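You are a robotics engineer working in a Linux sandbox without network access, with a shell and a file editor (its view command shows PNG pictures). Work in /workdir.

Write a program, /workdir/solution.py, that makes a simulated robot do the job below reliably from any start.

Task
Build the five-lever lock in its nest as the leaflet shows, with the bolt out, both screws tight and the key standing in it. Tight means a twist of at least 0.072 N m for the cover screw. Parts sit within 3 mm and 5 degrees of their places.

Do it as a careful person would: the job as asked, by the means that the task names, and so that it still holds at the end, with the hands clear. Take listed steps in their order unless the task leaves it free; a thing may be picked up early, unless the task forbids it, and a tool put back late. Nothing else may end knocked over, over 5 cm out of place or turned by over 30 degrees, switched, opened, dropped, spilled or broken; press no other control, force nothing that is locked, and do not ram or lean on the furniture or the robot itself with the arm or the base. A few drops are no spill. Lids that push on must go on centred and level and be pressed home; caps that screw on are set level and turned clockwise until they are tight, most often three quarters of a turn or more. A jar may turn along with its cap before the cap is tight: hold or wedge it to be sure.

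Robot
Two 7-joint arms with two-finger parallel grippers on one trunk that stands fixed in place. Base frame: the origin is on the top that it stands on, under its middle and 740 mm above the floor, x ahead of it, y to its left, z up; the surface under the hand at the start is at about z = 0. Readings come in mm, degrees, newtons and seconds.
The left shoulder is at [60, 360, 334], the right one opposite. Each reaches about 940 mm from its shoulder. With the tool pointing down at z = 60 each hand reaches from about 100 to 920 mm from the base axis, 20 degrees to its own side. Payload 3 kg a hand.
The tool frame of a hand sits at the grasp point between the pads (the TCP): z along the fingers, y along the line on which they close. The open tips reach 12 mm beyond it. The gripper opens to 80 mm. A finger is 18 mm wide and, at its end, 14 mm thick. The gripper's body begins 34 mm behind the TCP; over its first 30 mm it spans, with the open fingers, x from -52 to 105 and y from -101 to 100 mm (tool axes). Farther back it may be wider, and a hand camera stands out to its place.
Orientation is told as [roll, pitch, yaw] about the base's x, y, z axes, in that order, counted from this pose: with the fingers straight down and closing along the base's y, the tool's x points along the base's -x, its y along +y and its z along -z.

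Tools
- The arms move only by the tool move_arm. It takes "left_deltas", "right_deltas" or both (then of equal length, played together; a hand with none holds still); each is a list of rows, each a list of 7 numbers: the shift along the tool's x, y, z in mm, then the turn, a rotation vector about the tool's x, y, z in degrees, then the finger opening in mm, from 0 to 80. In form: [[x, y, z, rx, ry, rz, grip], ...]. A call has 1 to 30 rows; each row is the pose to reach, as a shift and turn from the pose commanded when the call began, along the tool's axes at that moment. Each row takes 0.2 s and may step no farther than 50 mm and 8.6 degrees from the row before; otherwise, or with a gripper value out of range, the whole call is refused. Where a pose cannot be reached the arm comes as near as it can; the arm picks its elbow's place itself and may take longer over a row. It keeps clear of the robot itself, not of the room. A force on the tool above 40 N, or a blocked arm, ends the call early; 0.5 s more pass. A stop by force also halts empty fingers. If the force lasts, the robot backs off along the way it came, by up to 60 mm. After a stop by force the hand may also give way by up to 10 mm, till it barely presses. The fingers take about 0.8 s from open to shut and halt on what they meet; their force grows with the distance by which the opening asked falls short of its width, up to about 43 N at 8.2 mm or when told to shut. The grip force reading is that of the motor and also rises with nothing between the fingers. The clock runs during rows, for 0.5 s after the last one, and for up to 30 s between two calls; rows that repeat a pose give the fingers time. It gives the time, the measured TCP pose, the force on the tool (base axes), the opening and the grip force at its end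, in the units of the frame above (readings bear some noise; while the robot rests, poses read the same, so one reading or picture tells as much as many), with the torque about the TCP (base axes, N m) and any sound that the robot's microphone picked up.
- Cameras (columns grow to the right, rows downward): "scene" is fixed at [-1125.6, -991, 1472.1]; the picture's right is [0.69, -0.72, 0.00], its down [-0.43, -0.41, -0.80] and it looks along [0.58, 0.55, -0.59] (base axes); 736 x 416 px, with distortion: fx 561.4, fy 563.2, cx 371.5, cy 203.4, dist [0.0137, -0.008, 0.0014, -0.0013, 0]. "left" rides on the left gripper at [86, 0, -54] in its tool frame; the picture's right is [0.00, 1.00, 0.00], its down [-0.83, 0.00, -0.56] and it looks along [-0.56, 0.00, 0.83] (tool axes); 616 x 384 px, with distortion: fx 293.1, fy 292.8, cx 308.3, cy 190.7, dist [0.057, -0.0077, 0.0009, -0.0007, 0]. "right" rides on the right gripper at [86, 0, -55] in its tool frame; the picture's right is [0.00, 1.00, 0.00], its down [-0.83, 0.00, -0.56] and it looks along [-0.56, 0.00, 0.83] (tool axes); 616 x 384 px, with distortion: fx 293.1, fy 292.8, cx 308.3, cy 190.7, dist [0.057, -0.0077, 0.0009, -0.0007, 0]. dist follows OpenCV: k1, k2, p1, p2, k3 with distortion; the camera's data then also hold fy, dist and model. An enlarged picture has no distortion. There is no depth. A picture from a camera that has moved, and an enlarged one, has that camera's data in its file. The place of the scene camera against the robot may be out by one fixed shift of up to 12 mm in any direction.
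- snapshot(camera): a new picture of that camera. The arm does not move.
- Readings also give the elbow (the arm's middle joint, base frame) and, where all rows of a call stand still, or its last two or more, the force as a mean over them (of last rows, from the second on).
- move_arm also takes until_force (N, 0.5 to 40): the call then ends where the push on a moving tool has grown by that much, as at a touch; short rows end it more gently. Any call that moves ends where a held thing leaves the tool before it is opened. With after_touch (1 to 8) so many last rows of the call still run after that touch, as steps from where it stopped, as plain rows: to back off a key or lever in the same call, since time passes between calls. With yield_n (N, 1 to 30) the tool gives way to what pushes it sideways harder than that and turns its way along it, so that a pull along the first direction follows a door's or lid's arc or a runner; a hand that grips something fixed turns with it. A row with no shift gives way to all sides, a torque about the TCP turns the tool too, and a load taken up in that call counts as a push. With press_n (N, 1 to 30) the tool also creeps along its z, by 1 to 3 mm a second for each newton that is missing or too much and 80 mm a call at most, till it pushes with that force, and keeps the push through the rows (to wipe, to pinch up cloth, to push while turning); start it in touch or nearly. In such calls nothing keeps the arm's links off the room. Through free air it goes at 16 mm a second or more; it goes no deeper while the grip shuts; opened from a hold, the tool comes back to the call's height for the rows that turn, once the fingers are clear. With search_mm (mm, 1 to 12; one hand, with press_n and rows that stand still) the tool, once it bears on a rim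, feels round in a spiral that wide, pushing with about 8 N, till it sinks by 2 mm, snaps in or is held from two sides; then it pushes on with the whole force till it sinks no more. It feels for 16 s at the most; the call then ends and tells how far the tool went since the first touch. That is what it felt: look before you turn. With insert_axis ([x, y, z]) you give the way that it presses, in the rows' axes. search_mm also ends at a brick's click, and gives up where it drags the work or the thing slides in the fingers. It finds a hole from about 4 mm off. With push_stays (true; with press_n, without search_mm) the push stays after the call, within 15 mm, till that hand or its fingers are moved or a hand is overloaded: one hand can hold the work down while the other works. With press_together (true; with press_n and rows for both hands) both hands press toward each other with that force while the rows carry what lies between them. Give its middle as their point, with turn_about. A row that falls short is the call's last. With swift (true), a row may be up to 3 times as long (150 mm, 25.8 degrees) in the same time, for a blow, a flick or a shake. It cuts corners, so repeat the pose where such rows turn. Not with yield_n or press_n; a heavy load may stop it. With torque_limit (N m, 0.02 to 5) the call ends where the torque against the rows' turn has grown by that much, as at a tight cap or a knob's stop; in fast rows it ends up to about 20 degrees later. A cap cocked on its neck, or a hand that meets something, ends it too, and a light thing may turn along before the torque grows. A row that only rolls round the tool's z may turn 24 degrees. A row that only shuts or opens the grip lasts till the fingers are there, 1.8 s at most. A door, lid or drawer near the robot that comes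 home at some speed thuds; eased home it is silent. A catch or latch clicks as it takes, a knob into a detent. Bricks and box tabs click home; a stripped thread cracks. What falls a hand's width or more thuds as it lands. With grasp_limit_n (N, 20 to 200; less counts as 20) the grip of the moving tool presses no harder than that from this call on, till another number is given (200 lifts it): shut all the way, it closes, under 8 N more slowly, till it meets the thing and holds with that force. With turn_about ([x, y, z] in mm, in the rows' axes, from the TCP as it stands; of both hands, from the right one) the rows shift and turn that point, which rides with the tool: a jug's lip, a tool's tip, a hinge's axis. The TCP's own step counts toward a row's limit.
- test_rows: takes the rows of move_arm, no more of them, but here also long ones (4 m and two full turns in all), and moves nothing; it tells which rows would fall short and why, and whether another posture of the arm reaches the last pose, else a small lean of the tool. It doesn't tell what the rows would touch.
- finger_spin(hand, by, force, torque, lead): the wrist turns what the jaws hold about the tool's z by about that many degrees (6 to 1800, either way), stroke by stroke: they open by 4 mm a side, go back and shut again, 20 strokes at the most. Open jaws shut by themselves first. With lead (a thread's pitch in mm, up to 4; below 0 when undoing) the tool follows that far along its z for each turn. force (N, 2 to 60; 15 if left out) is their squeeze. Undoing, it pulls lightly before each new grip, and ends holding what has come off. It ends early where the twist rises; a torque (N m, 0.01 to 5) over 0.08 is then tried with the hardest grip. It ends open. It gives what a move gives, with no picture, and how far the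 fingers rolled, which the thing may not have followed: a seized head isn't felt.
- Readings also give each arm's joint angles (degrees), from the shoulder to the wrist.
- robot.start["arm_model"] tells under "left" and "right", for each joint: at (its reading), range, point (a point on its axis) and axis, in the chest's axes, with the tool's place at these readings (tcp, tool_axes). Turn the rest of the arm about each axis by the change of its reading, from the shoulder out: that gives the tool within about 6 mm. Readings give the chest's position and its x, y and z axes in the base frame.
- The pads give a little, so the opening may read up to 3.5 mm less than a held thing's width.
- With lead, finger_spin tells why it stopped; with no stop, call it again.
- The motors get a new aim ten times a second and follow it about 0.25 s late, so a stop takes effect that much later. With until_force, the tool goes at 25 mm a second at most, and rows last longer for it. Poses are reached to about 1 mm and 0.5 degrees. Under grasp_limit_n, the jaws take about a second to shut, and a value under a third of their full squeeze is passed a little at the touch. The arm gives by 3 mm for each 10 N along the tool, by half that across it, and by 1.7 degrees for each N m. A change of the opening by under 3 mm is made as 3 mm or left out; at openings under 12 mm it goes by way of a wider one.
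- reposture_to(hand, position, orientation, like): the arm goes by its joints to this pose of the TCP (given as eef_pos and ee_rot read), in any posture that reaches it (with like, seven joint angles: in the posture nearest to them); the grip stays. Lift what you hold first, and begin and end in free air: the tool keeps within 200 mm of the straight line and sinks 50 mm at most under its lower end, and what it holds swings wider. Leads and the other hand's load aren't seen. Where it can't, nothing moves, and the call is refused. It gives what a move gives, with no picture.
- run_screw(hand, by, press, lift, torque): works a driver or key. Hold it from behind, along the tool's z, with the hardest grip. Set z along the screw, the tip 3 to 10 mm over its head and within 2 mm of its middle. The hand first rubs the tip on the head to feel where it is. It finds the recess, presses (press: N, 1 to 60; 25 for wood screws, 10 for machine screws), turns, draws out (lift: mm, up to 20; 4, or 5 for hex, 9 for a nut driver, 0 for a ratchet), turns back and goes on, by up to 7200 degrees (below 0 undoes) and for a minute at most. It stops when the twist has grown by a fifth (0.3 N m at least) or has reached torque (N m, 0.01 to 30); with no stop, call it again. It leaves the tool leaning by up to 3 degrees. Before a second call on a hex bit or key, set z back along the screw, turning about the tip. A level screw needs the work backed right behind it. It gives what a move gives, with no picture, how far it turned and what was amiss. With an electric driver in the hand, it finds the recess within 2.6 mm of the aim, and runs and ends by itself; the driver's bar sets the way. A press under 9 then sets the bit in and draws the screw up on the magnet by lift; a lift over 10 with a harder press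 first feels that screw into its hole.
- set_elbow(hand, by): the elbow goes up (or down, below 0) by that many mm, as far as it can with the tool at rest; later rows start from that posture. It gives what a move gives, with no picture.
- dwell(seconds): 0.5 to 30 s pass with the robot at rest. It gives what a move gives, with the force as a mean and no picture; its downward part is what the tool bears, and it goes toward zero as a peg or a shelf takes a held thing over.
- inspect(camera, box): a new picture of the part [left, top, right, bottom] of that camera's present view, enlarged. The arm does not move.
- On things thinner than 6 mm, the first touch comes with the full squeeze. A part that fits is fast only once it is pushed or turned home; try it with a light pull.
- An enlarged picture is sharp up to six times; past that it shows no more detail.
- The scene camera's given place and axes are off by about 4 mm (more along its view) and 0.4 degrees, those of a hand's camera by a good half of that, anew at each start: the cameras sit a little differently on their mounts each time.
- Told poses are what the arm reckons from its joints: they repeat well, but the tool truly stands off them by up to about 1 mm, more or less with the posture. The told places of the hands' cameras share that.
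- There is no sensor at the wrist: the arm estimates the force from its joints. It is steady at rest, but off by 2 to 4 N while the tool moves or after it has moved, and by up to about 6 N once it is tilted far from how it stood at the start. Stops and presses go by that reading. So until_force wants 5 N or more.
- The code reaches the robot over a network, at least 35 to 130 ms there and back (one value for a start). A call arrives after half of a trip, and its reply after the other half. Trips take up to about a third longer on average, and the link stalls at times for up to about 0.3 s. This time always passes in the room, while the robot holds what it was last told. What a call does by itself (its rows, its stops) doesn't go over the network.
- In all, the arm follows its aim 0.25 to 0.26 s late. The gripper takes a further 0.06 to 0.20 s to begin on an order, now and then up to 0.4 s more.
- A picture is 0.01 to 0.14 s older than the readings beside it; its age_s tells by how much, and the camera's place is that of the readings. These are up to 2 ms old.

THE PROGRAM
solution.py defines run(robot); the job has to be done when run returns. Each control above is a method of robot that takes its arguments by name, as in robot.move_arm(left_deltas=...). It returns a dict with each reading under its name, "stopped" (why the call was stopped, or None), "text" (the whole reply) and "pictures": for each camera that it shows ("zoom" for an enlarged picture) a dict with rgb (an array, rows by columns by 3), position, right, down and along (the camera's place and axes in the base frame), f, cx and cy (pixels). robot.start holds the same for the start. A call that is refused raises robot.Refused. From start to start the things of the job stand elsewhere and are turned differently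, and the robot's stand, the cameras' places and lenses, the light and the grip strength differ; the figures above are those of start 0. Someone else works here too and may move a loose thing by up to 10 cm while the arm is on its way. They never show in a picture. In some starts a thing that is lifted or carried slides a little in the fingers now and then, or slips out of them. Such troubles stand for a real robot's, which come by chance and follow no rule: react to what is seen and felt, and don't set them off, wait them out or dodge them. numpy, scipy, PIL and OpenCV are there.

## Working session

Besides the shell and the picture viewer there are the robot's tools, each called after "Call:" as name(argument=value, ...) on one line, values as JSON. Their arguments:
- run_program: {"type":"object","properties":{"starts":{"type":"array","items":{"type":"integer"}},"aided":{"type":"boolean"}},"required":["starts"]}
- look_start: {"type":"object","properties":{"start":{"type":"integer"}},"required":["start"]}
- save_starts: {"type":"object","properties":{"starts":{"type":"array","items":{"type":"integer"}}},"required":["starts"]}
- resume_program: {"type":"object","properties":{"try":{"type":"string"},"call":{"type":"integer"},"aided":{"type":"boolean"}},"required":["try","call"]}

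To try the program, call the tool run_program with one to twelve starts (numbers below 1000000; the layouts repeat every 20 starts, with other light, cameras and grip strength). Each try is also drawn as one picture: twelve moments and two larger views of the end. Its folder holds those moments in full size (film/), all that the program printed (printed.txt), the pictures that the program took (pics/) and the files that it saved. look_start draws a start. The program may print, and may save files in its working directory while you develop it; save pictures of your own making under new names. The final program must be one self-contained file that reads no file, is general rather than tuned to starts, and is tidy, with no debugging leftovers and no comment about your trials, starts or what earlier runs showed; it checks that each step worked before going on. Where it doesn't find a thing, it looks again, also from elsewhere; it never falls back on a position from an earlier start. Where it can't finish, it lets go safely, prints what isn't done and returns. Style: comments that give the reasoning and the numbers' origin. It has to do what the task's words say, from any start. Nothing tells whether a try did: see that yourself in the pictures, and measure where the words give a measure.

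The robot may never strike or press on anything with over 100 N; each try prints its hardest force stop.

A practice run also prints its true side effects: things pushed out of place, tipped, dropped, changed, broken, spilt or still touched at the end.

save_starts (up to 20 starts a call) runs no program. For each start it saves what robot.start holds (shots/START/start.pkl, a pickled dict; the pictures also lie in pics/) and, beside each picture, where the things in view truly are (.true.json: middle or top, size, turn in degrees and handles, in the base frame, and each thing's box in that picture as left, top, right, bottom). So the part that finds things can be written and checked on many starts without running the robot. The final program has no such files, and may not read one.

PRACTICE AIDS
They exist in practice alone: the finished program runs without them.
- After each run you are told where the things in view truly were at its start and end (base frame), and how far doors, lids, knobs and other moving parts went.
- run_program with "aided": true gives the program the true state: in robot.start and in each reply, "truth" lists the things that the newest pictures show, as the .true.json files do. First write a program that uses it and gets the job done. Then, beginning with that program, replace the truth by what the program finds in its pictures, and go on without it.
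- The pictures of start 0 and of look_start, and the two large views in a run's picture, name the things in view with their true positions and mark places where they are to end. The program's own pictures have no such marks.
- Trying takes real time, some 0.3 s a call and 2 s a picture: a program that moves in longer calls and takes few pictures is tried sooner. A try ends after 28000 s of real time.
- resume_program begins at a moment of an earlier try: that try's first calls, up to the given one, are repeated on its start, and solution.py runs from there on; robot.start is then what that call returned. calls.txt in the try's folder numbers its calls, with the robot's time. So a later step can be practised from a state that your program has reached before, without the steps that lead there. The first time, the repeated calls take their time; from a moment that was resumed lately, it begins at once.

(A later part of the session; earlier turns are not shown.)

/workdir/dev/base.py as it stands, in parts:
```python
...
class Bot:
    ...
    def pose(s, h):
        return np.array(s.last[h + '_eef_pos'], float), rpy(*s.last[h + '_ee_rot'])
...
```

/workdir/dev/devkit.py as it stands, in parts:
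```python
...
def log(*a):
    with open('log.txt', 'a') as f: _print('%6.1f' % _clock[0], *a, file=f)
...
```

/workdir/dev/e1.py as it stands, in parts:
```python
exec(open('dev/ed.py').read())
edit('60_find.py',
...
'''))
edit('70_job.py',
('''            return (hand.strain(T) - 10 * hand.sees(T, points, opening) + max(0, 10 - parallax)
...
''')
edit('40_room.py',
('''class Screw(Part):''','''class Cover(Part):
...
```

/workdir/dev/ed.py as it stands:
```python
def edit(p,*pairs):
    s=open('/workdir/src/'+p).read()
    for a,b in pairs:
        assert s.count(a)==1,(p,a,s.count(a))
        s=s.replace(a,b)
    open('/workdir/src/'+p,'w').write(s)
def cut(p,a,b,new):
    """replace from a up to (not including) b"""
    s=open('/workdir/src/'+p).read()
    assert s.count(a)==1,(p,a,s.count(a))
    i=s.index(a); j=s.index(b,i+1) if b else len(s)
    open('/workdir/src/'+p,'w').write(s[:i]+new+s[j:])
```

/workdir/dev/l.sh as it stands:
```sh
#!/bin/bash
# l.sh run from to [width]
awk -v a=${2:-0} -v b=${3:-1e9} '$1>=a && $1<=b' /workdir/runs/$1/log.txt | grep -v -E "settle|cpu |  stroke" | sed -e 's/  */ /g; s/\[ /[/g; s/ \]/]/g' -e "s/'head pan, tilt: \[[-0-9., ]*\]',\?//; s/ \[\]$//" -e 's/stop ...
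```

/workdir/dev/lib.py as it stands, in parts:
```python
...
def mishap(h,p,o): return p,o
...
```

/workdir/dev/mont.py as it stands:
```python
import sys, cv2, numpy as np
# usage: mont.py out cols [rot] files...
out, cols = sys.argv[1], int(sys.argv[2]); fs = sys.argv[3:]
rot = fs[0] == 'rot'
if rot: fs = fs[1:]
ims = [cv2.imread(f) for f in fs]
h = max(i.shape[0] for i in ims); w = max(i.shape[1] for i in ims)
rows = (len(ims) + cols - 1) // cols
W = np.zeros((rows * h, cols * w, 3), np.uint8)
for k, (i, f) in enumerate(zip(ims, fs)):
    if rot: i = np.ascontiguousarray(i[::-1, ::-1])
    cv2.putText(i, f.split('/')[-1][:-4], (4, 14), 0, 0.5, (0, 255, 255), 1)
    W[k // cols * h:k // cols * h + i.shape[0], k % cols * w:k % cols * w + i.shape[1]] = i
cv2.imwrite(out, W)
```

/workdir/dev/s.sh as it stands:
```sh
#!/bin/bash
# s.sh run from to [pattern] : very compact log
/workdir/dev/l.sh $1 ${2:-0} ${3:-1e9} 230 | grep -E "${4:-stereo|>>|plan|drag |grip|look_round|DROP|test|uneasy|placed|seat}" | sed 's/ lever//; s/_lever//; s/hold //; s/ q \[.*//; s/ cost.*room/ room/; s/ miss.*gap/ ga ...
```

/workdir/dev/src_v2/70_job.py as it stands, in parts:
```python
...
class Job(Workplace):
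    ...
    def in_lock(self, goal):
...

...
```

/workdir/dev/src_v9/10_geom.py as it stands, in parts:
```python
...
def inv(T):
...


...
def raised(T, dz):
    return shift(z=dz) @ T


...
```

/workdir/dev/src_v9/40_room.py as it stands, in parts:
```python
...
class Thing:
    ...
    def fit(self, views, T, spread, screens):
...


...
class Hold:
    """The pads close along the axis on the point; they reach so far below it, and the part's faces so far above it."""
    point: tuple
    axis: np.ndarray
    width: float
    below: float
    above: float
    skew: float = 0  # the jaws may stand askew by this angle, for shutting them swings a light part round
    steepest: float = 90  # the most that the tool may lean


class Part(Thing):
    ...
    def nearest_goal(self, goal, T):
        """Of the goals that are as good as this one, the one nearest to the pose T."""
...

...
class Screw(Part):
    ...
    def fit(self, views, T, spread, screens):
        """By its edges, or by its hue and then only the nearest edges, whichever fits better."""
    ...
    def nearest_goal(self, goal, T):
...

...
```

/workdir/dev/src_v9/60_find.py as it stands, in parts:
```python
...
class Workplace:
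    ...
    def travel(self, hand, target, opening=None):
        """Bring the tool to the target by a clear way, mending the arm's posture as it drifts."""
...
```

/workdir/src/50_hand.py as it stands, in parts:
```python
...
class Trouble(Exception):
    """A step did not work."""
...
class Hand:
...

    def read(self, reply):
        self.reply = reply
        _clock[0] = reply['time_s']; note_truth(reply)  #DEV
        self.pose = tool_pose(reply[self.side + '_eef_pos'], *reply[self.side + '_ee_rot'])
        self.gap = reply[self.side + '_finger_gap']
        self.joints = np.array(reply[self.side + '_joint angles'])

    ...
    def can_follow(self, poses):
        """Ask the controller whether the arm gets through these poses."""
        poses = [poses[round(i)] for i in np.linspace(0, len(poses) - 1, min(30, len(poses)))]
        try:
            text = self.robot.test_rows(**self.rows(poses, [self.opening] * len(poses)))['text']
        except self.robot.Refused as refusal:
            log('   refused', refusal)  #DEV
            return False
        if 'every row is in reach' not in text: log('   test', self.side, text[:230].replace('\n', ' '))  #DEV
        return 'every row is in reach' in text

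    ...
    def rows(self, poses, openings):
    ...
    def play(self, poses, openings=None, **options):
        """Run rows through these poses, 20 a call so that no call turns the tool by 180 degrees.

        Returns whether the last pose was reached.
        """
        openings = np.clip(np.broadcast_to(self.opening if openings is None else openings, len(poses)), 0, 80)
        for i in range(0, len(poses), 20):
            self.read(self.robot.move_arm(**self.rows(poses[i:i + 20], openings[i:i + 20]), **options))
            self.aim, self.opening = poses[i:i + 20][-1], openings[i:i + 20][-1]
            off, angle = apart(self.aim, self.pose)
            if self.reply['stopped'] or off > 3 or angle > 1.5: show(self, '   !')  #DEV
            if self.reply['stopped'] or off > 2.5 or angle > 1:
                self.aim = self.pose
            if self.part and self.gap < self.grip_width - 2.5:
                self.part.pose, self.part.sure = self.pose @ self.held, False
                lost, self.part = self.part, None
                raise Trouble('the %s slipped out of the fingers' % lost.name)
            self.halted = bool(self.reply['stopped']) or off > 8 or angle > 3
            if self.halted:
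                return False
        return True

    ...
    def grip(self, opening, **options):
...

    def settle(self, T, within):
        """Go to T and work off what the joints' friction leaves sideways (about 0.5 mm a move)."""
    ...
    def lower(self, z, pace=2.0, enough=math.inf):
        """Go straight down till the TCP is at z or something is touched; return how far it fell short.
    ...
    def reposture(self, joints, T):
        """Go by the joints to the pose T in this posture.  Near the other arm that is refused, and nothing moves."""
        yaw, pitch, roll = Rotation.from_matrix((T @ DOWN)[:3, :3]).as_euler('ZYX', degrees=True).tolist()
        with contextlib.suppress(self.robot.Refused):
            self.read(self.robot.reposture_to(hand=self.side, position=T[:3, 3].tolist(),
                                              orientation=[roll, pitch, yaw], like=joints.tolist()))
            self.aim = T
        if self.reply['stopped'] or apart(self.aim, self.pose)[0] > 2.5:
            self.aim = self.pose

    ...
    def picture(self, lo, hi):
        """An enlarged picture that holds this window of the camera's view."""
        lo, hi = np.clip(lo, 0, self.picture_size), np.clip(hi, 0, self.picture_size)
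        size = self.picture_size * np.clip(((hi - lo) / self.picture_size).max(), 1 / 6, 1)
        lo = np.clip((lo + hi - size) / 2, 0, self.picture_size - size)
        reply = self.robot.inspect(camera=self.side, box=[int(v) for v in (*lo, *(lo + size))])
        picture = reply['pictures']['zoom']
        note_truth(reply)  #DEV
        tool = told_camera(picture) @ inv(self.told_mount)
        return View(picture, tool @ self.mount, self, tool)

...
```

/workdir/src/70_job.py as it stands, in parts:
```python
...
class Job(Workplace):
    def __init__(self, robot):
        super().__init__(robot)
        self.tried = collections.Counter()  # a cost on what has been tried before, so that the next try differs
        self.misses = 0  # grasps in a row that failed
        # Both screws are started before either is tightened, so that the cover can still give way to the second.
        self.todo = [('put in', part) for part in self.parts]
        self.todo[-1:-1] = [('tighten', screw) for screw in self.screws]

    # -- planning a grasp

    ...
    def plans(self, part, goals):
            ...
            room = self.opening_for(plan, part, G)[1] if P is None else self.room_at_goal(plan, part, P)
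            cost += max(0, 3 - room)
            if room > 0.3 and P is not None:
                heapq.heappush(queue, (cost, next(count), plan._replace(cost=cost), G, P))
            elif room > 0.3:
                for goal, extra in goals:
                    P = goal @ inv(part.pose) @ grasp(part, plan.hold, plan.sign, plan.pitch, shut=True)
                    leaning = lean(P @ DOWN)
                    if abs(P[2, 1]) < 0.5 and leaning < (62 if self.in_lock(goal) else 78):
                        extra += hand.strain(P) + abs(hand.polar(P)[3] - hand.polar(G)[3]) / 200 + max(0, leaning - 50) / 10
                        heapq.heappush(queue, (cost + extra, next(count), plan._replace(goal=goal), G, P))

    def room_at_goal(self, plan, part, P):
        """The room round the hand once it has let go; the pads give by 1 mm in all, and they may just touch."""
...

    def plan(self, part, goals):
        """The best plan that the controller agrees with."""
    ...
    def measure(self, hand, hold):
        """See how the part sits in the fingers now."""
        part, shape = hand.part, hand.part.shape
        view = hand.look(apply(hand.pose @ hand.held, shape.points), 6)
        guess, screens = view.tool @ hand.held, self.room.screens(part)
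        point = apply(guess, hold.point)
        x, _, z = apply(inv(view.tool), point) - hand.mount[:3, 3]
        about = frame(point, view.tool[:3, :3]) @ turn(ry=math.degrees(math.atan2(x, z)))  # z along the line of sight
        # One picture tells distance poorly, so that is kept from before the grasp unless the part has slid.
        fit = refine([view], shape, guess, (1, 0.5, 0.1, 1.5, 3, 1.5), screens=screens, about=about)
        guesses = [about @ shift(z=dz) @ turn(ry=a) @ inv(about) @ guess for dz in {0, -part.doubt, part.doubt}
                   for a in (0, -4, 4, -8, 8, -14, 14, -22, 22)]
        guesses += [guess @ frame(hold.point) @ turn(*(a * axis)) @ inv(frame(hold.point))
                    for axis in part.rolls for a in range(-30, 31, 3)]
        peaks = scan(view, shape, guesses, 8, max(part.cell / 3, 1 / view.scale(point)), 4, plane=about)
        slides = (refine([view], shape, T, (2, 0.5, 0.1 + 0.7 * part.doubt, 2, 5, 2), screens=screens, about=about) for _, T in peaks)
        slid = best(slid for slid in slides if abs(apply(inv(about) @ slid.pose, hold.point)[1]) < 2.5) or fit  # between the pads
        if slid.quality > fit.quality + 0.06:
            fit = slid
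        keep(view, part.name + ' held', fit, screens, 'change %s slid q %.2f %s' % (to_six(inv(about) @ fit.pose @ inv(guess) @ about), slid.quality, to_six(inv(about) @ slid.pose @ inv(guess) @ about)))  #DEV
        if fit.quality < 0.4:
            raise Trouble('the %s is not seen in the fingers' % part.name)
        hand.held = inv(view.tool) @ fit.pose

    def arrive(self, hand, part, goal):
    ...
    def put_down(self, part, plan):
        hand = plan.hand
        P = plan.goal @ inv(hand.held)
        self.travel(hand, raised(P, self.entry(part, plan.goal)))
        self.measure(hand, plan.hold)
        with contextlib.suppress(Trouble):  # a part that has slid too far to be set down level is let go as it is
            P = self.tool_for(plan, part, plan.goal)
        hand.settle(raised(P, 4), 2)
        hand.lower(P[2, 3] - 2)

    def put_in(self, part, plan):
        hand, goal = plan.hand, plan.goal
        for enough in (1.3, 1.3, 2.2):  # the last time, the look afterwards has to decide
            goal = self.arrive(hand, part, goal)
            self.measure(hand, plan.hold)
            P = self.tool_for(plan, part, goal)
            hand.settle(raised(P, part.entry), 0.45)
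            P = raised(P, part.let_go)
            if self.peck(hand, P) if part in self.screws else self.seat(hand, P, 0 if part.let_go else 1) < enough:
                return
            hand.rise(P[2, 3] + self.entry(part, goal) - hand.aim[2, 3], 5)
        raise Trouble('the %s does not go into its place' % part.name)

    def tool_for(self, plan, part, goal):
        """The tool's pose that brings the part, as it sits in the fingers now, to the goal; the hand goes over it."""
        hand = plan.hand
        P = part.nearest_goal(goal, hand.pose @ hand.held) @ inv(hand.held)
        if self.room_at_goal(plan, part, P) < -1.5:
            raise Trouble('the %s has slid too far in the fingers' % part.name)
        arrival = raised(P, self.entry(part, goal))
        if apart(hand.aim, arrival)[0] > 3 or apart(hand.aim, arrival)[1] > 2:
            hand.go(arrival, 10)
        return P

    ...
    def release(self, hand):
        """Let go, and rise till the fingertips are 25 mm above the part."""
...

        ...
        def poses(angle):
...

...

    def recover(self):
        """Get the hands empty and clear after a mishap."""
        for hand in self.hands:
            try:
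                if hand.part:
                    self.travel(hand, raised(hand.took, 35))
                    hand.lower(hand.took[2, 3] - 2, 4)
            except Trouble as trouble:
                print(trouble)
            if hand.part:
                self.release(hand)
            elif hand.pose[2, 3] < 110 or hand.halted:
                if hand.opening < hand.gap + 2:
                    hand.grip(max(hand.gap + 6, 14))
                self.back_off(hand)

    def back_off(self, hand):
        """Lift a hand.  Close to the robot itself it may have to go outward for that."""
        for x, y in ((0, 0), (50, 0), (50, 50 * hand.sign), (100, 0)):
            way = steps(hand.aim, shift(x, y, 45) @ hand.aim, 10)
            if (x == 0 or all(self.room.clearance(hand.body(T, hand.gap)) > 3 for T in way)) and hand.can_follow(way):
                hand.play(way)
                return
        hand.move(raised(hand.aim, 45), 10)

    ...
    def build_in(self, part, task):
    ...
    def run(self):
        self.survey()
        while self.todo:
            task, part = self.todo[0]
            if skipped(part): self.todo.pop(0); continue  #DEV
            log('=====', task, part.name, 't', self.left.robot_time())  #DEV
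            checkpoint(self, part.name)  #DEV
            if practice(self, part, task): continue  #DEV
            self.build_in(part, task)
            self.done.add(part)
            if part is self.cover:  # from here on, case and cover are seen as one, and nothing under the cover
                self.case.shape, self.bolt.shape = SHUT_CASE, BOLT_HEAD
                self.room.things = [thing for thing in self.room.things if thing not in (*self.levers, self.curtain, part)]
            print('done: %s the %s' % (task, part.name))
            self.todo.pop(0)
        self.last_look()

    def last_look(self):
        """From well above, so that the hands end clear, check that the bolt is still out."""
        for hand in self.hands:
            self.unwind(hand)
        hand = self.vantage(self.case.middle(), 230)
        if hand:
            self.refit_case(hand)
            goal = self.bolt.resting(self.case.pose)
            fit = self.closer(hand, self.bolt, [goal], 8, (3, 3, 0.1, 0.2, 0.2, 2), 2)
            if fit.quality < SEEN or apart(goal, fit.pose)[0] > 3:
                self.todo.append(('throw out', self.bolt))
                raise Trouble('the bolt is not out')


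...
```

```bash
cd /workdir; dev/s.sh 063_start177 55 900 'stereo|>>|drag |grip|slid |placed|peck|held|!' 150 | head -70
```

```text
 66.5 ! right [312.9 -77.1 44.4] gap 0.0 25.5
 68.1 slid right [315. -79.3 44.6] gap 0.0 25.8
 72.2 ! right [313.1 -76.7 44.5] gap 0.0 25.9
 73.8 slid right [311.4 -74.4 44.5] gap 0.0 25.4
 77.9 ! right [313.3 -76.7 44.6] gap 0.0 26.4
 79.4 slid right [311. -79. 44.5] gap 0.0 25.5
 85.1 ! right [313.4 -76.7 44.6] gap 0.0 26.1
 86.7 slid right [316.1 -74.3 44.4] gap 0.0 25.6
 90.4 placed cover off [-0.41 0.35 0.12 0. 0.08 0.02]
 90.4 >> done: put in the cover
 108.2 ! left [258.3 -152.7 87.2] gap 23.0 0.0
 111.7 016_screw_1_stereo q 0.78 [194.63 -166.75 5.58 40.96 69.1 -51.47] flat
 118.8 grip short -0.8 gap 8.3 23.9
 127.9 019_screw_1_held q 0.78 [334.59 -100.44 51.56 1.17 0.83 -59.89] change [-1.24 -0.1 0.03 -0.11 1.17 0.48]
 134.0 ! left [329.4 -89.5 47.] gap 8.3 23.0
 134.0 peck (0, 0) off [-0.18 -0.26 1.21]
 136.8 placed screw 1 off [0.22 0.15 -0.49 -0.92 0.32 -0.02]
 136.8 >> done: put in the screw 1
 136.8 drag screw 2 left [array([27. , 46.77, 0.])] from [207.44 -321.67 24.] yaw -30 lean 32 80 1.5
 178.6 slid left [234.4 -275.1 20.] gap 79.9 0.0
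 191.6 023_screw_2_stereo q 0.70 [183.57 -354.81 4.31 -98.46 22.69 123.74] flat
 191.6 drag screw 2 left [array([46.77, 27. , 0.])] from [186.66 -304.1 23.95] yaw 0 lean 46 80 1.5
 227.3 ! left [186.4 -304.6 22.7] gap 79.9 0.1
 234.4 slid left [233.6 -276.8 21.3] gap 79.9 0.0
 244.5 026_screw_2_stereo q 0.69 [185.51 -353.22 3.85 -95.61 26.55 120.16] flat
 244.5 drag screw 2 left [array([46.77, 27. , 0.])] from [188.56 -307.49 23.79] yaw 0 lean 46 80 1.5
 276.8 ! left [188.9 -307.9 23.2] gap 79.9 0.1
 283.7 slid left [235.5 -280.2 21.6] gap 79.9 0.1
 293.6 029_screw_2_stereo q 0.74 [186.7 -351.73 3.77 -93.11 29.73 117.] flat
 293.6 drag screw 2 left [array([27. , 46.77, 0.])] from [189.72 -306.04 23.76] yaw 0 lean 46 80 1.5
 327.6 ! left [189.3 -307.1 23.5] gap 79.9 0.1
 334.5 slid left [216.2 -259.3 21.6] gap 79.9 0.0
 344.6 032_screw_2_stereo q 0.72 [189.01 -345.48 2.56 -91.09 32.12 114.54] flat
 344.6 drag screw 2 left [array([0., 59., 0.])] from [194.34 -313.87 14.81] yaw 0 lean 46 80 -1
 376.2 ! left [194.5 -313.9 14.6] gap 79.9 0.1
 383.7 slid left [194.1 -254.6 16.1] gap 79.9 0.0
 394.6 035_screw_2_stereo q 0.71 [198.12 -293.55 4.87 -58.41 60.45 73.33] flat
 432.7 037_screw_2_stereo q 0.74 [198.57 -295.1 4.21 -58.73 60.24 73.73] flat
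 438.9 grip short 0.3 gap 8.3 21.8
 451.2 040_screw_2_held q 0.52 [272.11 -3.99 52.08 -4.29 4.9 89.72] change [-1.28 -0.88 -0.04 -0.01 6.16 0.12]
 455.3 ! right [270.4 -15.7 49.7] gap 8.3 21.2
 456.6 ! right [270.4 -15.7 49.7] gap 8.3 21.6
 456.6 peck (0, 0) off [0.26 -0.31 4.3]
 459.6 ! right [270. -13.8 50.1] gap 8.3 22.0
 460.7 ! right [270. -13.8 50.1] gap 8.3 21.6
 460.7 peck (1.5, 0) off [-0.14 1.59 4.7]
 464.3 ! right [270.3 -17.1 49.6] gap 8.3 21.4
 465.6 ! right [270.3 -17.1 49.6] gap 8.3 21.7
 465.6 peck (-1.5, 0) off [0.16 -1.71 4.2]
 468.4 ! right [270.3 -12.7 49.8] gap 8.3 21.5
 469.7 ! right [270. -12.3 49.3] gap 8.3 21.1
 469.7 peck (3, 0) off [-0.14 3.09 3.9]
 472.6 ! right [269.9 -18.4 49.1] gap 8.3 21.5
 473.8 ! right [269.9 -18.4 48.9] gap 8.3 21.6
 473.8 peck (-3, 0) off [-0.24 -3.01 3.5]
 477.4 ! right [268.9 -15.1 48.7] gap 8.3 22.0
 478.6 ! right [268.9 -15.2 48.6] gap 8.3 21.3
 478.6 peck (0.7, 1.2) off [-1.24 0.19 3.2]
 481.6 ! right [271.8 -14.1 49.] gap 8.3 22.0
 482.7 ! right [271.8 -14.2 49.] gap 8.3 21.8
 482.7 peck (0.7, -1.2) off [1.66 1.19 3.6]
 485.9 ! right [269.2 -15.8 48.9] gap 8.3 21.6
 487.1 ! right [269. -15.8 48.9] gap 8.3 21.1
 487.1 peck (-0.7, 1.2) off [-1.14 -0.41 3.5]
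 492.3 ! right [271.8 -16.6 48.9] gap 8.3 21.5
 493.5 ! right [271.9 -16.7 48.9] gap 8.3 21.5
 493.5 peck (-0.7, -1.2) off [1.76 -1.31 3.5]
 498.0 ! right [270.2 -11. 49.] gap 8.3 21.6
 499.3 ! right [269.8 -10.7 48.9] gap 8.3 22.0
 499.3 peck (4.5, 0) off [-0.34 4.69 3.5]
```

```bash
cd /workdir; dev/l.sh 063_start156 205 211 260; echo; dev/l.sh 063_start177 432 453 220; dev/s.sh 063_start177 500 900 'stereo|>>|plan|drag |grip|slid |placed|peck|held|!' 150 | head -50; python3 dev/mont.py dev/m.png 3 runs/063_start177/037*.jpg runs/063_start177/039*.jpg runs/063_start177/040*.jpg runs/063_start177/04[1-4]*held.jpg runs/063_start156/020*.jpg runs/063_start156/044*.jpg
```

```text
 205.3 020_screw_1_stereo q 0.80 [208.63 -240.98 6.21 28.93 73.08 -36.38] flat
 210.5 ! left [208.6 -240.1 18.2] miss [-0.1 -0.21 3.65] F [-1.0, 1.2, 10.7] gap 22.8 0.1 q [57 42 18 113 -149 23 -34]
 210.5 >> the fingers met something above the screw 1

 432.7 037_screw_2_stereo q 0.74 [198.57 -295.1 4.21 -58.73 60.24 73.73] flat
 438.9 grip short 0.3 off [0.2 -0.46 -0.22] right [200.3 -290.9 15.8] miss [0.44 -0.15 0.21] F [-0.5, 3.1, -1.7] gap 8.3 21.8 q [68 21 -21 164 -13 44 -8]
 441.1 limber right 1.1 [69. 14. -23. 166. -15. 49. -7.] [69. 15. -23. 166. -15. 49. -7.] 
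 445.6 limber right 0.8 [67. 3. -24. 170. -22. 29. -10.] [16. 3. 25. 169. -28. 30. -6.] 
 451.2 039_case q 0.66 [302.19 -51.77 0.15 -0.02 0.1 -89.76] change [1.61 -0.69 0.03 0.08 -0.05 0.17]
 451.2 040_screw_2_held q 0.52 [272.11 -3.99 52.08 -4.29 4.9 89.72] change [-1.28 -0.88 -0.04 -0.01 6.16 0.12]
 502.3 ! right [269.7 -19.7 48.8] gap 8.3 21.7
 503.5 ! right [269.9 -19.9 48.8] gap 8.3 22.1
 503.5 peck (-4.5, 0) off [-0.24 -4.51 3.4]
 506.0 ! right [235.9 -15.8 70.2] gap 8.3 21.5
 507.7 ! right [234.8 -15.5 71.] gap 8.3 21.5
 512.6 043_screw_2_held q 0.38 [270.99 -5.39 50.61 -0.99 -1.68 90.23] change [0.3 -0.15 -0. 0.05 -0.54 -1.87]
 512.6 >> the screw 2 is not seen in the fingers
 517.1 ! right [276.9 -103.5 75.2] gap 8.3 21.5
 517.1 >> the right arm was stopped on its way
 550.5 050_screw_2_stereo q 0.74 [181.02 -39.87 5.75 -99.65 21.03 125.22] flat
 550.5 plan screw 2 left (0, 0, 1.5) pitch 50 yaw 134 -> 150 lean 27 room 2.6 1.8 
 565.1 plan screw 2 left (0, 0, 1.5) pitch 50 yaw 134 -> -90 lean 27 room 2.6 2.2 
 565.1 plan screw 2 left (0, 0, 1.5) pitch 15 yaw 156 -> -90 lean 15 room 2.6 2.4 [190. 86.2 4.5 59.61 59.61 -74.94]
 590.2 052_screw_2_stereo q 0.73 [180.34 -38.31 3.79 -100.03 20.47 125.71] flat
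 596.3 grip short -0.2 gap 8.1 19.9
 605.4 053_screw_2_held q 0.84 [189.57 87.29 10.53 60.05 59.62 -75.46] change [0.32 0.01 -0. 0.13 0.3 0.21]
 608.2 ! left [190. 84.4 14.7] gap 8.1 20.0
 610.9 plan screw 2 left (0, 0, 1.5) pitch 50 yaw -90 -> -90 lean 27 room 2.0 2.2 
 619.3 055_screw_2_stereo q 0.85 [189.11 87.89 4.18 60.37 59.22 -75.81] flat
 625.3 grip short 0.2 gap 8.1 21.8
 634.2 058_screw_2_held q 0.70 [271.14 -5.62 50.79 2.94 3.62 -89.68] change [-0.18 -0.02 0.01 0.04 4.32 -0.21]
 638.7 peck (0, 0) off [-0.03 0.13 -0.55]
 641.4 placed screw 2 off [0.3 -0.06 -0.12 -0.45 0.49 0.11]
 641.4 >> done: put in the screw 2
```

View /workdir/dev/m.png

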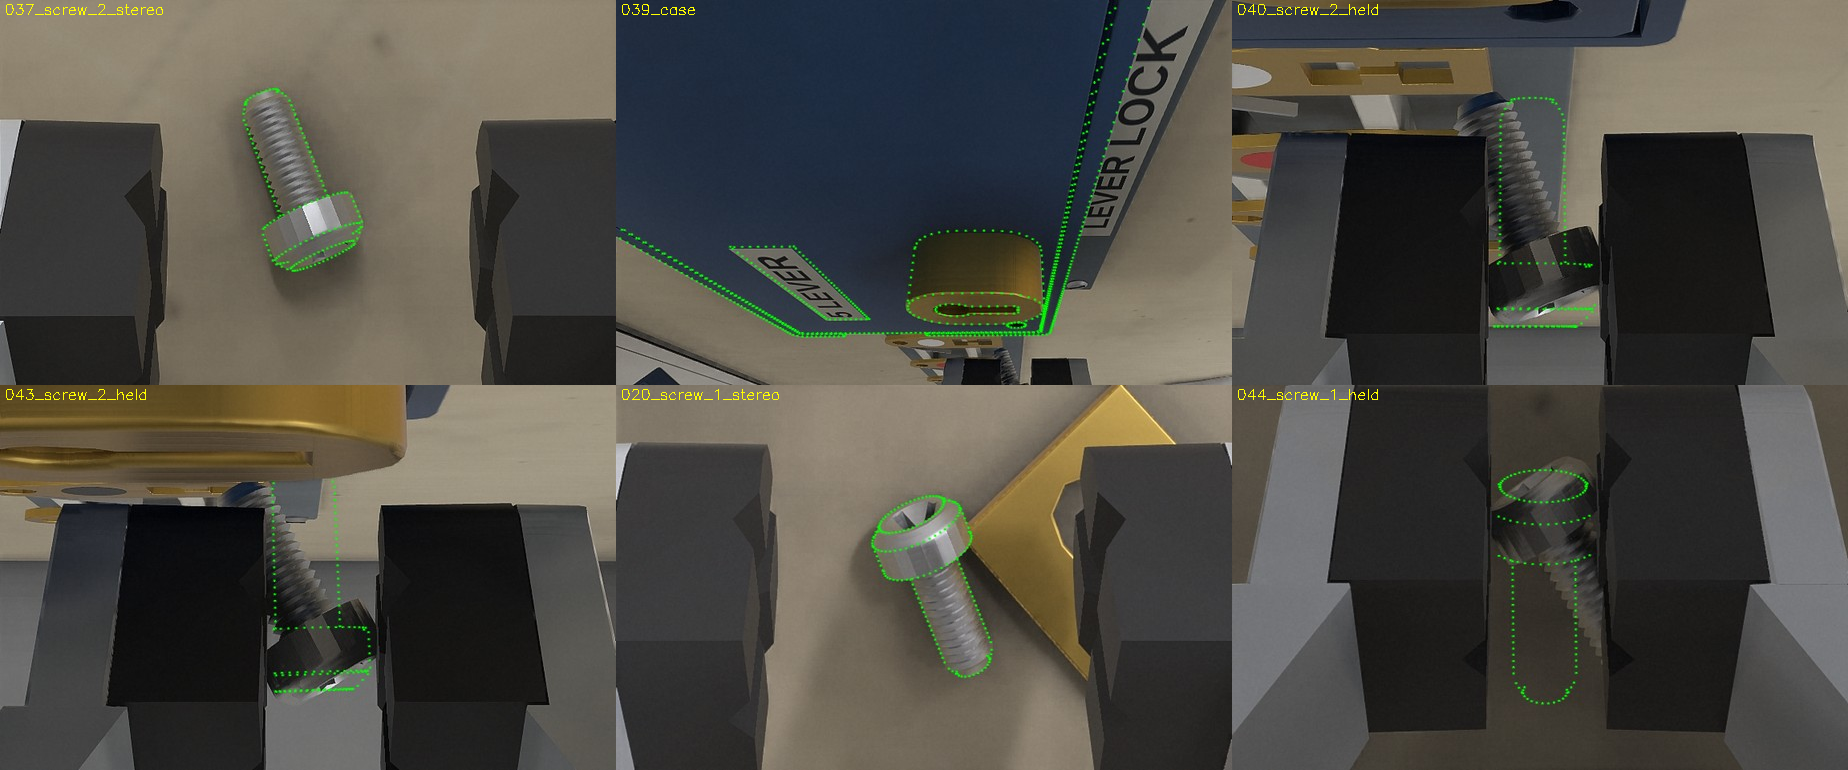

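```bash
cd /workdir; awk '$1>=505 && $1<=520' runs/063_start177/log.txt | cut -c1-420
```

```text
 506.0    ! right [235.9 -15.8  70.2] miss [ 5.69 -0.24  0.17] F [0.9, -0.2, 0.1] gap 8.3 21.5 q [  0  33  49 168  -3 -33 -48] ['right hand out of reach, approached as far as the arm can: row 4 (row 4: joint 6 at its end (1 is at the shoulder); short by 5.0 mm and 0.0 degrees)']
 506.9    limber right 2.5 [ -0.  33.  49. 168.  -3. -33. -48.] [  0.  33.  49. 168.  -3. -33. -48.] REFUSED
 507.7    ! right [234.8 -15.5  71. ] miss [4.59 0.06 0.97] F [0.8, -0.1, 0.1] gap 8.3 21.5 q [  0  32  49 168  -3 -33 -48] ['right hand out of reach, approached as far as the arm can: row 1 (row 1: joint 6 at its end (1 is at the shoulder); short by 4.0 mm and 0.0 degrees)']
 508.7    limber right 2.3 [  0.  32.  49. 168.  -3. -33. -48.] [ -1.  33.  50. 168.  -1. -33. -50.] REFUSED
 511.6    limber right 1.9 [ -6.  34.  49. 165.  -6. -28. -51.] [ 14.  27.  25. 163. -31. -31. -25.] 
 512.6    042_case q 0.64 [302.51 -51.83   0.36  -0.11   0.05 -89.7 ] change [ 0.05  0.32  0.22 -0.03 -0.09  0.07]
 512.6    043_screw_2_held q 0.38 [270.99  -5.39  50.61  -0.99  -1.68  90.23] change [ 0.3  -0.15 -0.    0.05 -0.54 -1.87] slid q 0.38 [ 0.3  -0.15 -0.    0.05 -0.54 -1.87]
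 512.6 >> the screw 2 is not seen in the fingers
 512.6    awkward right 4.8 [ 14.  30.  27. 162. -26. -32. -30.]
 515.5    awkward right 4.3 [  7.  18.  31. 167. -30. -20. -22.]
 517.1    ! right [ 276.9 -103.5   75.2] miss [ 1.2  18.46  0.4 ] F [1.1, 1.6, 0.0] gap 8.3 21.5 q [ -8   9  43 169 -38  -3 -12] ["stopped in row 4 (right hand): the arm was blocked (arm near the robot's body); the commanded pose is now the measured one"]
 517.1 >> the right arm was stopped on its way
```

```bash
cd /workdir; cat > /tmp/e.py <<'EOF'
exec(open('dev/ed.py').read())
edit('70_job.py',
('''                    if abs(P[2, 1]) < 0.5 and leaning < (62 if self.in_lock(goal) else 78):
''', '''                    if abs(P[2, 1]) < 0.5 and (leaning < 62 and not plan.hold.skew if self.in_lock(goal) else leaning < 78):
'''),
('''        """See how the part sits in the fingers now."""''', '''        """See how the part sits in the fingers now; return whether it shows."""'''),
('''        if fit.quality < 0.4:
            raise Trouble('the %s is not seen in the fingers' % part.name)
        hand.held = inv(view.tool) @ fit.pose
''', '''        if fit.quality > 0.4:
            hand.held = inv(view.tool) @ fit.pose
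        return fit.quality > 0.4
'''),
('''        self.measure(hand, plan.hold)
        with contextlib.suppress(Trouble):  # a part that has slid too far to be set down level is let go as it is
            P = self.tool_for(plan, part, plan.goal)
        hand.settle(raised(P, 4), 2)
''', '''        level = self.tool_for(plan, part, plan.goal)
        P = P if level is None else level  # a part that has slid too far to be set down level is let go as it is
        hand.settle(raised(P, 4), 2)
'''),
('''            self.measure(hand, plan.hold)
            P = self.tool_for(plan, part, goal)
''', '''            P = self.tool_for(plan, part, goal)
            if P is None:
                raise Trouble('the %s has slid too far in the fingers' % part.name)
'''),
('''        """The tool's pose that brings the part, as it sits in the fingers now, to the goal; the hand goes over it."""
        hand = plan.hand
        P = part.nearest_goal(goal, hand.pose @ hand.held) @ inv(hand.held)
        if self.room_at_goal(plan, part, P) < -1.5:
            raise Trouble('the %s has slid too far in the fingers' % part.name)
''', '''        """The tool's pose that brings the part, as it sits in the fingers now, to the goal, or None; the hand goes over it."""
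        hand = plan.hand
        seen = self.measure(hand, plan.hold)
        P = part.nearest_goal(goal, hand.pose @ hand.held) @ inv(hand.held)
        if not seen or self.room_at_goal(plan, part, P) < -1.5:
            return None
'''),
('''        self.todo[-1:-1] = [('tighten', screw) for screw in self.screws]
''', '''        self.todo[-1:-1] = [('tighten', screw) for screw in self.screws]
        self.todo.append(('check', self.bolt))
'''),
('''            self.build_in(part, task)
            self.done.add(part)
''', '''            if task == 'check':
                self.last_look()
            else:
                self.build_in(part, task)
            self.done.add(part)
'''),
('''            self.todo.pop(0)
        self.last_look()
''', '''            self.todo.pop(0)
'''),
('''                self.todo.append(('throw out', self.bolt))
''', ''))
cut('70_job.py', '    def recover(self):', '    def back_off(self, hand):', '''    def recover(self):
        """Get the hands empty and clear after a mishap.  A load goes back to where it was taken, or else straight down."""
        for hand in self.hands:
            with contextlib.suppress(Trouble):
                if hand.part:
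                    self.travel(hand, raised(hand.took, 35))
            with contextlib.suppress(Trouble):
                if hand.part:
                    hand.lower(hand.took[2, 3] - 2, 4)
            with contextlib.suppress(Trouble):
                if hand.part:
                    self.release(hand)
            if hand.pose[2, 3] < 110 or hand.halted:
                if hand.opening < hand.gap + 2:
                    hand.grip(max(hand.gap + 6, 14))
                self.back_off(hand)

''')
edit('40_room.py', ('''    skew: float = 0  # the jaws may stand askew by this angle, for shutting them swings a light part round
''', '''    skew: float = 0  # the jaws stand askew by this angle, which will do to take a part into the open
'''))
EOF
python3 /tmp/e.py; grep -n "skew" src/*.py | cut -c1-200; cat src/20_shapes.py | head -120
```

```text
src/40_room.py:32:    skew: float = 0  # the jaws stand askew by this angle, which will do to take a part into the open
src/40_room.py:144:        holds += [Hold((0, 0, 1.5), Y, 9.2, 4, 1.5, skew) for skew in (-22, 22)]
src/40_room.py:271:    return frame(point, turn(rz=0 if shut else hold.skew)[:3, :3] @ axes) @ shift(-middle, 0, -below - lowest) @ tool
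src/70_job.py:26:        for more in (14, 9) if plan.hold.skew else (14, 9, 5, 3):
src/70_job.py:94:                    if abs(P[2, 1]) < 0.5 and (leaning < 62 and not plan.hold.skew if self.in_lock(goal) else leaning < 78):
# ----------------------------------------------------------------------------------------------
# Edge models.  All sizes were measured in enlarged hand-camera pictures, to about 0.1 mm.
# ----------------------------------------------------------------------------------------------

def arc(cx, cy, r, start=0, end=360, n=24):
    a = np.radians(np.linspace(start, end, n + 1))
    if end - start == 360:
        a = a[:-1]
    return list(zip(cx + r * np.cos(a), cy + r * np.sin(a)))


def box(x0, x1, y0, y1, r=0.0, n=1):
    if not r:
        return [(x1, y1), (x0, y1), (x0, y0), (x1, y0)]
    return (arc(x1 - r, y1 - r, r, 0, 90, n) + arc(x0 + r, y1 - r, r, 90, 180, n)
            + arc(x0 + r, y0 + r, r, 180, 270, n) + arc(x1 - r, y0 + r, r, 270, 360, n))


def keyhole(cx, cy, r, half, length):
    """A circle with a slot toward -y; the outline starts and ends at the slot's far end."""
    a = math.degrees(math.asin(half / r))
    return [(cx + half, cy - length)] + arc(cx, cy, r, a - 90, 270 - a, 14) + [(cx - half, cy - length)]


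class Solid:
    """An outline with holes, drawn out from z0 to z1 of its own frame."""

    def __init__(self, outline, holes, z0, z1, pose):
        self.back = inv(pose)
        self.corners = apply(pose, [(x, y, z) for x, y in outline for z in (z0, z1)])
        self.plain = False  # whether its top is bare, so that small things show on it
        self.lo = np.r_[np.min(outline, 0) - 1, z0]
        self.hi = np.r_[np.max(outline, 0) + 1, z1]
        self.cells = min(10, 1200 / (self.hi - self.lo)[:2].max())  # map cells per mm
        mask = np.zeros(self.cell(self.hi)[::-1] + 2, np.uint8)
        for points, value in [(outline, 1)] + [(hole, 0) for hole in holes]:
            cv2.fillPoly(mask, [self.cell(np.array(points))], value)
        inside, outside = (cv2.distanceTransform(m, cv2.DIST_L2, 3) for m in (mask, 1 - mask))
        self.depth = (inside - mask - outside) / self.cells  # mm inside the outline

    def cell(self, P):
        return np.round((P[..., :2] - self.lo[:2]) * self.cells).astype(np.int32)

    def distance(self, points):
        """How far each point is from this; below 0 inside."""
        P = apply(self.back, points)
        nearest = np.clip(P, self.lo, self.hi)
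        depth = self.depth[tuple(self.cell(nearest).T[::-1])]
        inside = np.minimum(depth, np.minimum(P[:, 2] - self.lo[2], self.hi[2] - P[:, 2]))
        return np.where(inside > 0, -inside, np.sqrt(((P - nearest) ** 2).sum(1) + np.minimum(depth, 0) ** 2))

    def hides(self, points, eye, inset):
        """Whether the sight line from each point to the eye runs deeper than inset through this."""
        P = apply(self.back, points)
        ray = apply(self.back, eye) - P
        length = np.linalg.norm(ray, axis=1)
        ray /= length[:, None]
        ray[np.abs(ray) < 1e-6] = 1e-6
        ta, tb = (self.lo + [0, 0, inset] - P) / ray, (self.hi - [0, 0, inset] - P) / ray
        t0 = np.maximum(np.minimum(ta, tb).max(1), 0.3)
        t1 = np.minimum(np.maximum(ta, tb).min(1), length)
        hidden = t1 > t0
        if hidden.any():
            t = t0[hidden, None] + (t1 - t0)[hidden, None] * np.linspace(0, 1, 40)
            cell = self.cell(P[hidden, None, :2] + t[..., None] * ray[hidden, None, :2])
            hidden[hidden] = (self.depth[cell[..., 1], cell[..., 0]] > inset).any(1)
        return hidden


class Shape:
    """Points along the edges of a thing, about step mm apart, and the solids that it is made of."""

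    def __init__(self, step):
        self.step = step
        self.points, self.along = np.zeros((0, 3)), np.zeros((0, 3))
        self.faces = np.zeros((0, 2, 3))  # set on round surfaces, which show an edge only in outline
        self.solids, self.fixings = [], []
        self.pose = np.eye(4)  # frame in which the next pieces are given

    def line(self, a, b, faces=((0, 0, 0), (0, 0, 0))):
        a, b = apply(self.pose, [a, b])
        length = np.linalg.norm(b - a)
        if length > 0.05:
            n = max(1, round(length / self.step))
            self.points = np.r_[self.points, a + (np.arange(n)[:, None] + 0.5) / n * (b - a)]
            self.along = np.r_[self.along, [(b - a) / length] * n]
            self.faces = np.r_[self.faces, [np.array(faces) @ self.pose[:3, :3].T] * n]

    def loop(self, outline, z, closed=True):
        for a, b in zip(outline, outline[1:] + outline[:1] * closed):
            self.line((*a, z), (*b, z))

    def solid(self, outline, z0, z1, holes=()):
        self.solids.append(Solid(outline, holes, z0, z1, self.pose))

    def fix(self, places, z):
        """The heads of the screws that hold it to the bench."""
        for x, y in places:
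            self.solid(arc(x, y, 4.5), z, z + 3)
            self.fixings.append((x, y, z))

    def prism(self, outline, z0, z1, holes=(), foot=True, plain=False):
        self.solid(outline, z0, z1, holes)
        self.solids[-1].plain = plain
        for points in (outline, *holes):
            self.loop(points, z1)
            if foot:
                self.loop(points, z0)
            side = np.roll(points, -1, 0) - np.array(points)
            normals = np.c_[side[:, 1], -side[:, 0], 0 * side[:, 0]] / np.linalg.norm(side, axis=1)[:, None]
            for p, before, after in zip(points, np.roll(normals, 1, 0), normals):
                smooth = before @ after > 0.6
                self.line((*p, z0), (*p, z1), (before * smooth, after * smooth))

    def lathe(self, profile, rings, n=24):
        """A turned body from (radius, z) pairs; rings lists the pairs that show as circles."""
        for (r0, z0), (r1, z1) in zip(profile, profile[1:]):
            self.solid(arc(0, 0, min(r0, r1)), z0, z1)
            for a in np.arange(n) * 2 * np.pi / n:
                faces = [((z1 - z0) * np.cos(b), (z1 - z0) * np.sin(b), r0 - r1) for b in (a - np.pi / n, a + np.pi / n)]
```

```bash
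cd /workdir; cat > /tmp/e.py <<'EOF'
exec(open('dev/ed.py').read())
edit('50_hand.py',
('''    def read(self, reply):
''', '''    def call(self, control, **arguments):
        try:
            return getattr(self.robot, control)(**arguments)
        except self.robot.Refused as refusal:
            raise Trouble('%s was refused: %s' % (control, refusal)) from refusal

    def read(self, reply):
'''),
('''            text = self.robot.test_rows(**self.rows(poses, [self.opening] * len(poses)))['text']
        except self.robot.Refused as refusal:
            log('   refused', refusal)  #DEV
''', '''            text = self.call('test_rows', **self.rows(poses, [self.opening] * len(poses)))['text']
        except Trouble:
            log('   refused')  #DEV
'''),
('''self.read(self.robot.move_arm(**self.rows(poses[i:i + 20], openings[i:i + 20]), **options))''',
 '''self.read(self.call('move_arm', **self.rows(poses[i:i + 20], openings[i:i + 20]), **options))'''),
('''        with contextlib.suppress(self.robot.Refused):
            self.read(self.robot.reposture_to(hand=self.side, position=T[:3, 3].tolist(),
                                              orientation=[roll, pitch, yaw], like=joints.tolist()))
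''', '''        with contextlib.suppress(Trouble):
            self.read(self.call('reposture_to', hand=self.side, position=T[:3, 3].tolist(),
                                orientation=[roll, pitch, yaw], like=joints.tolist()))
'''),
('''self.robot.inspect(camera=self.side, box''', '''self.call('inspect', camera=self.side, box'''))
EOF
python3 /tmp/e.py; dev/mk.sh
```

```text
(no output)
```

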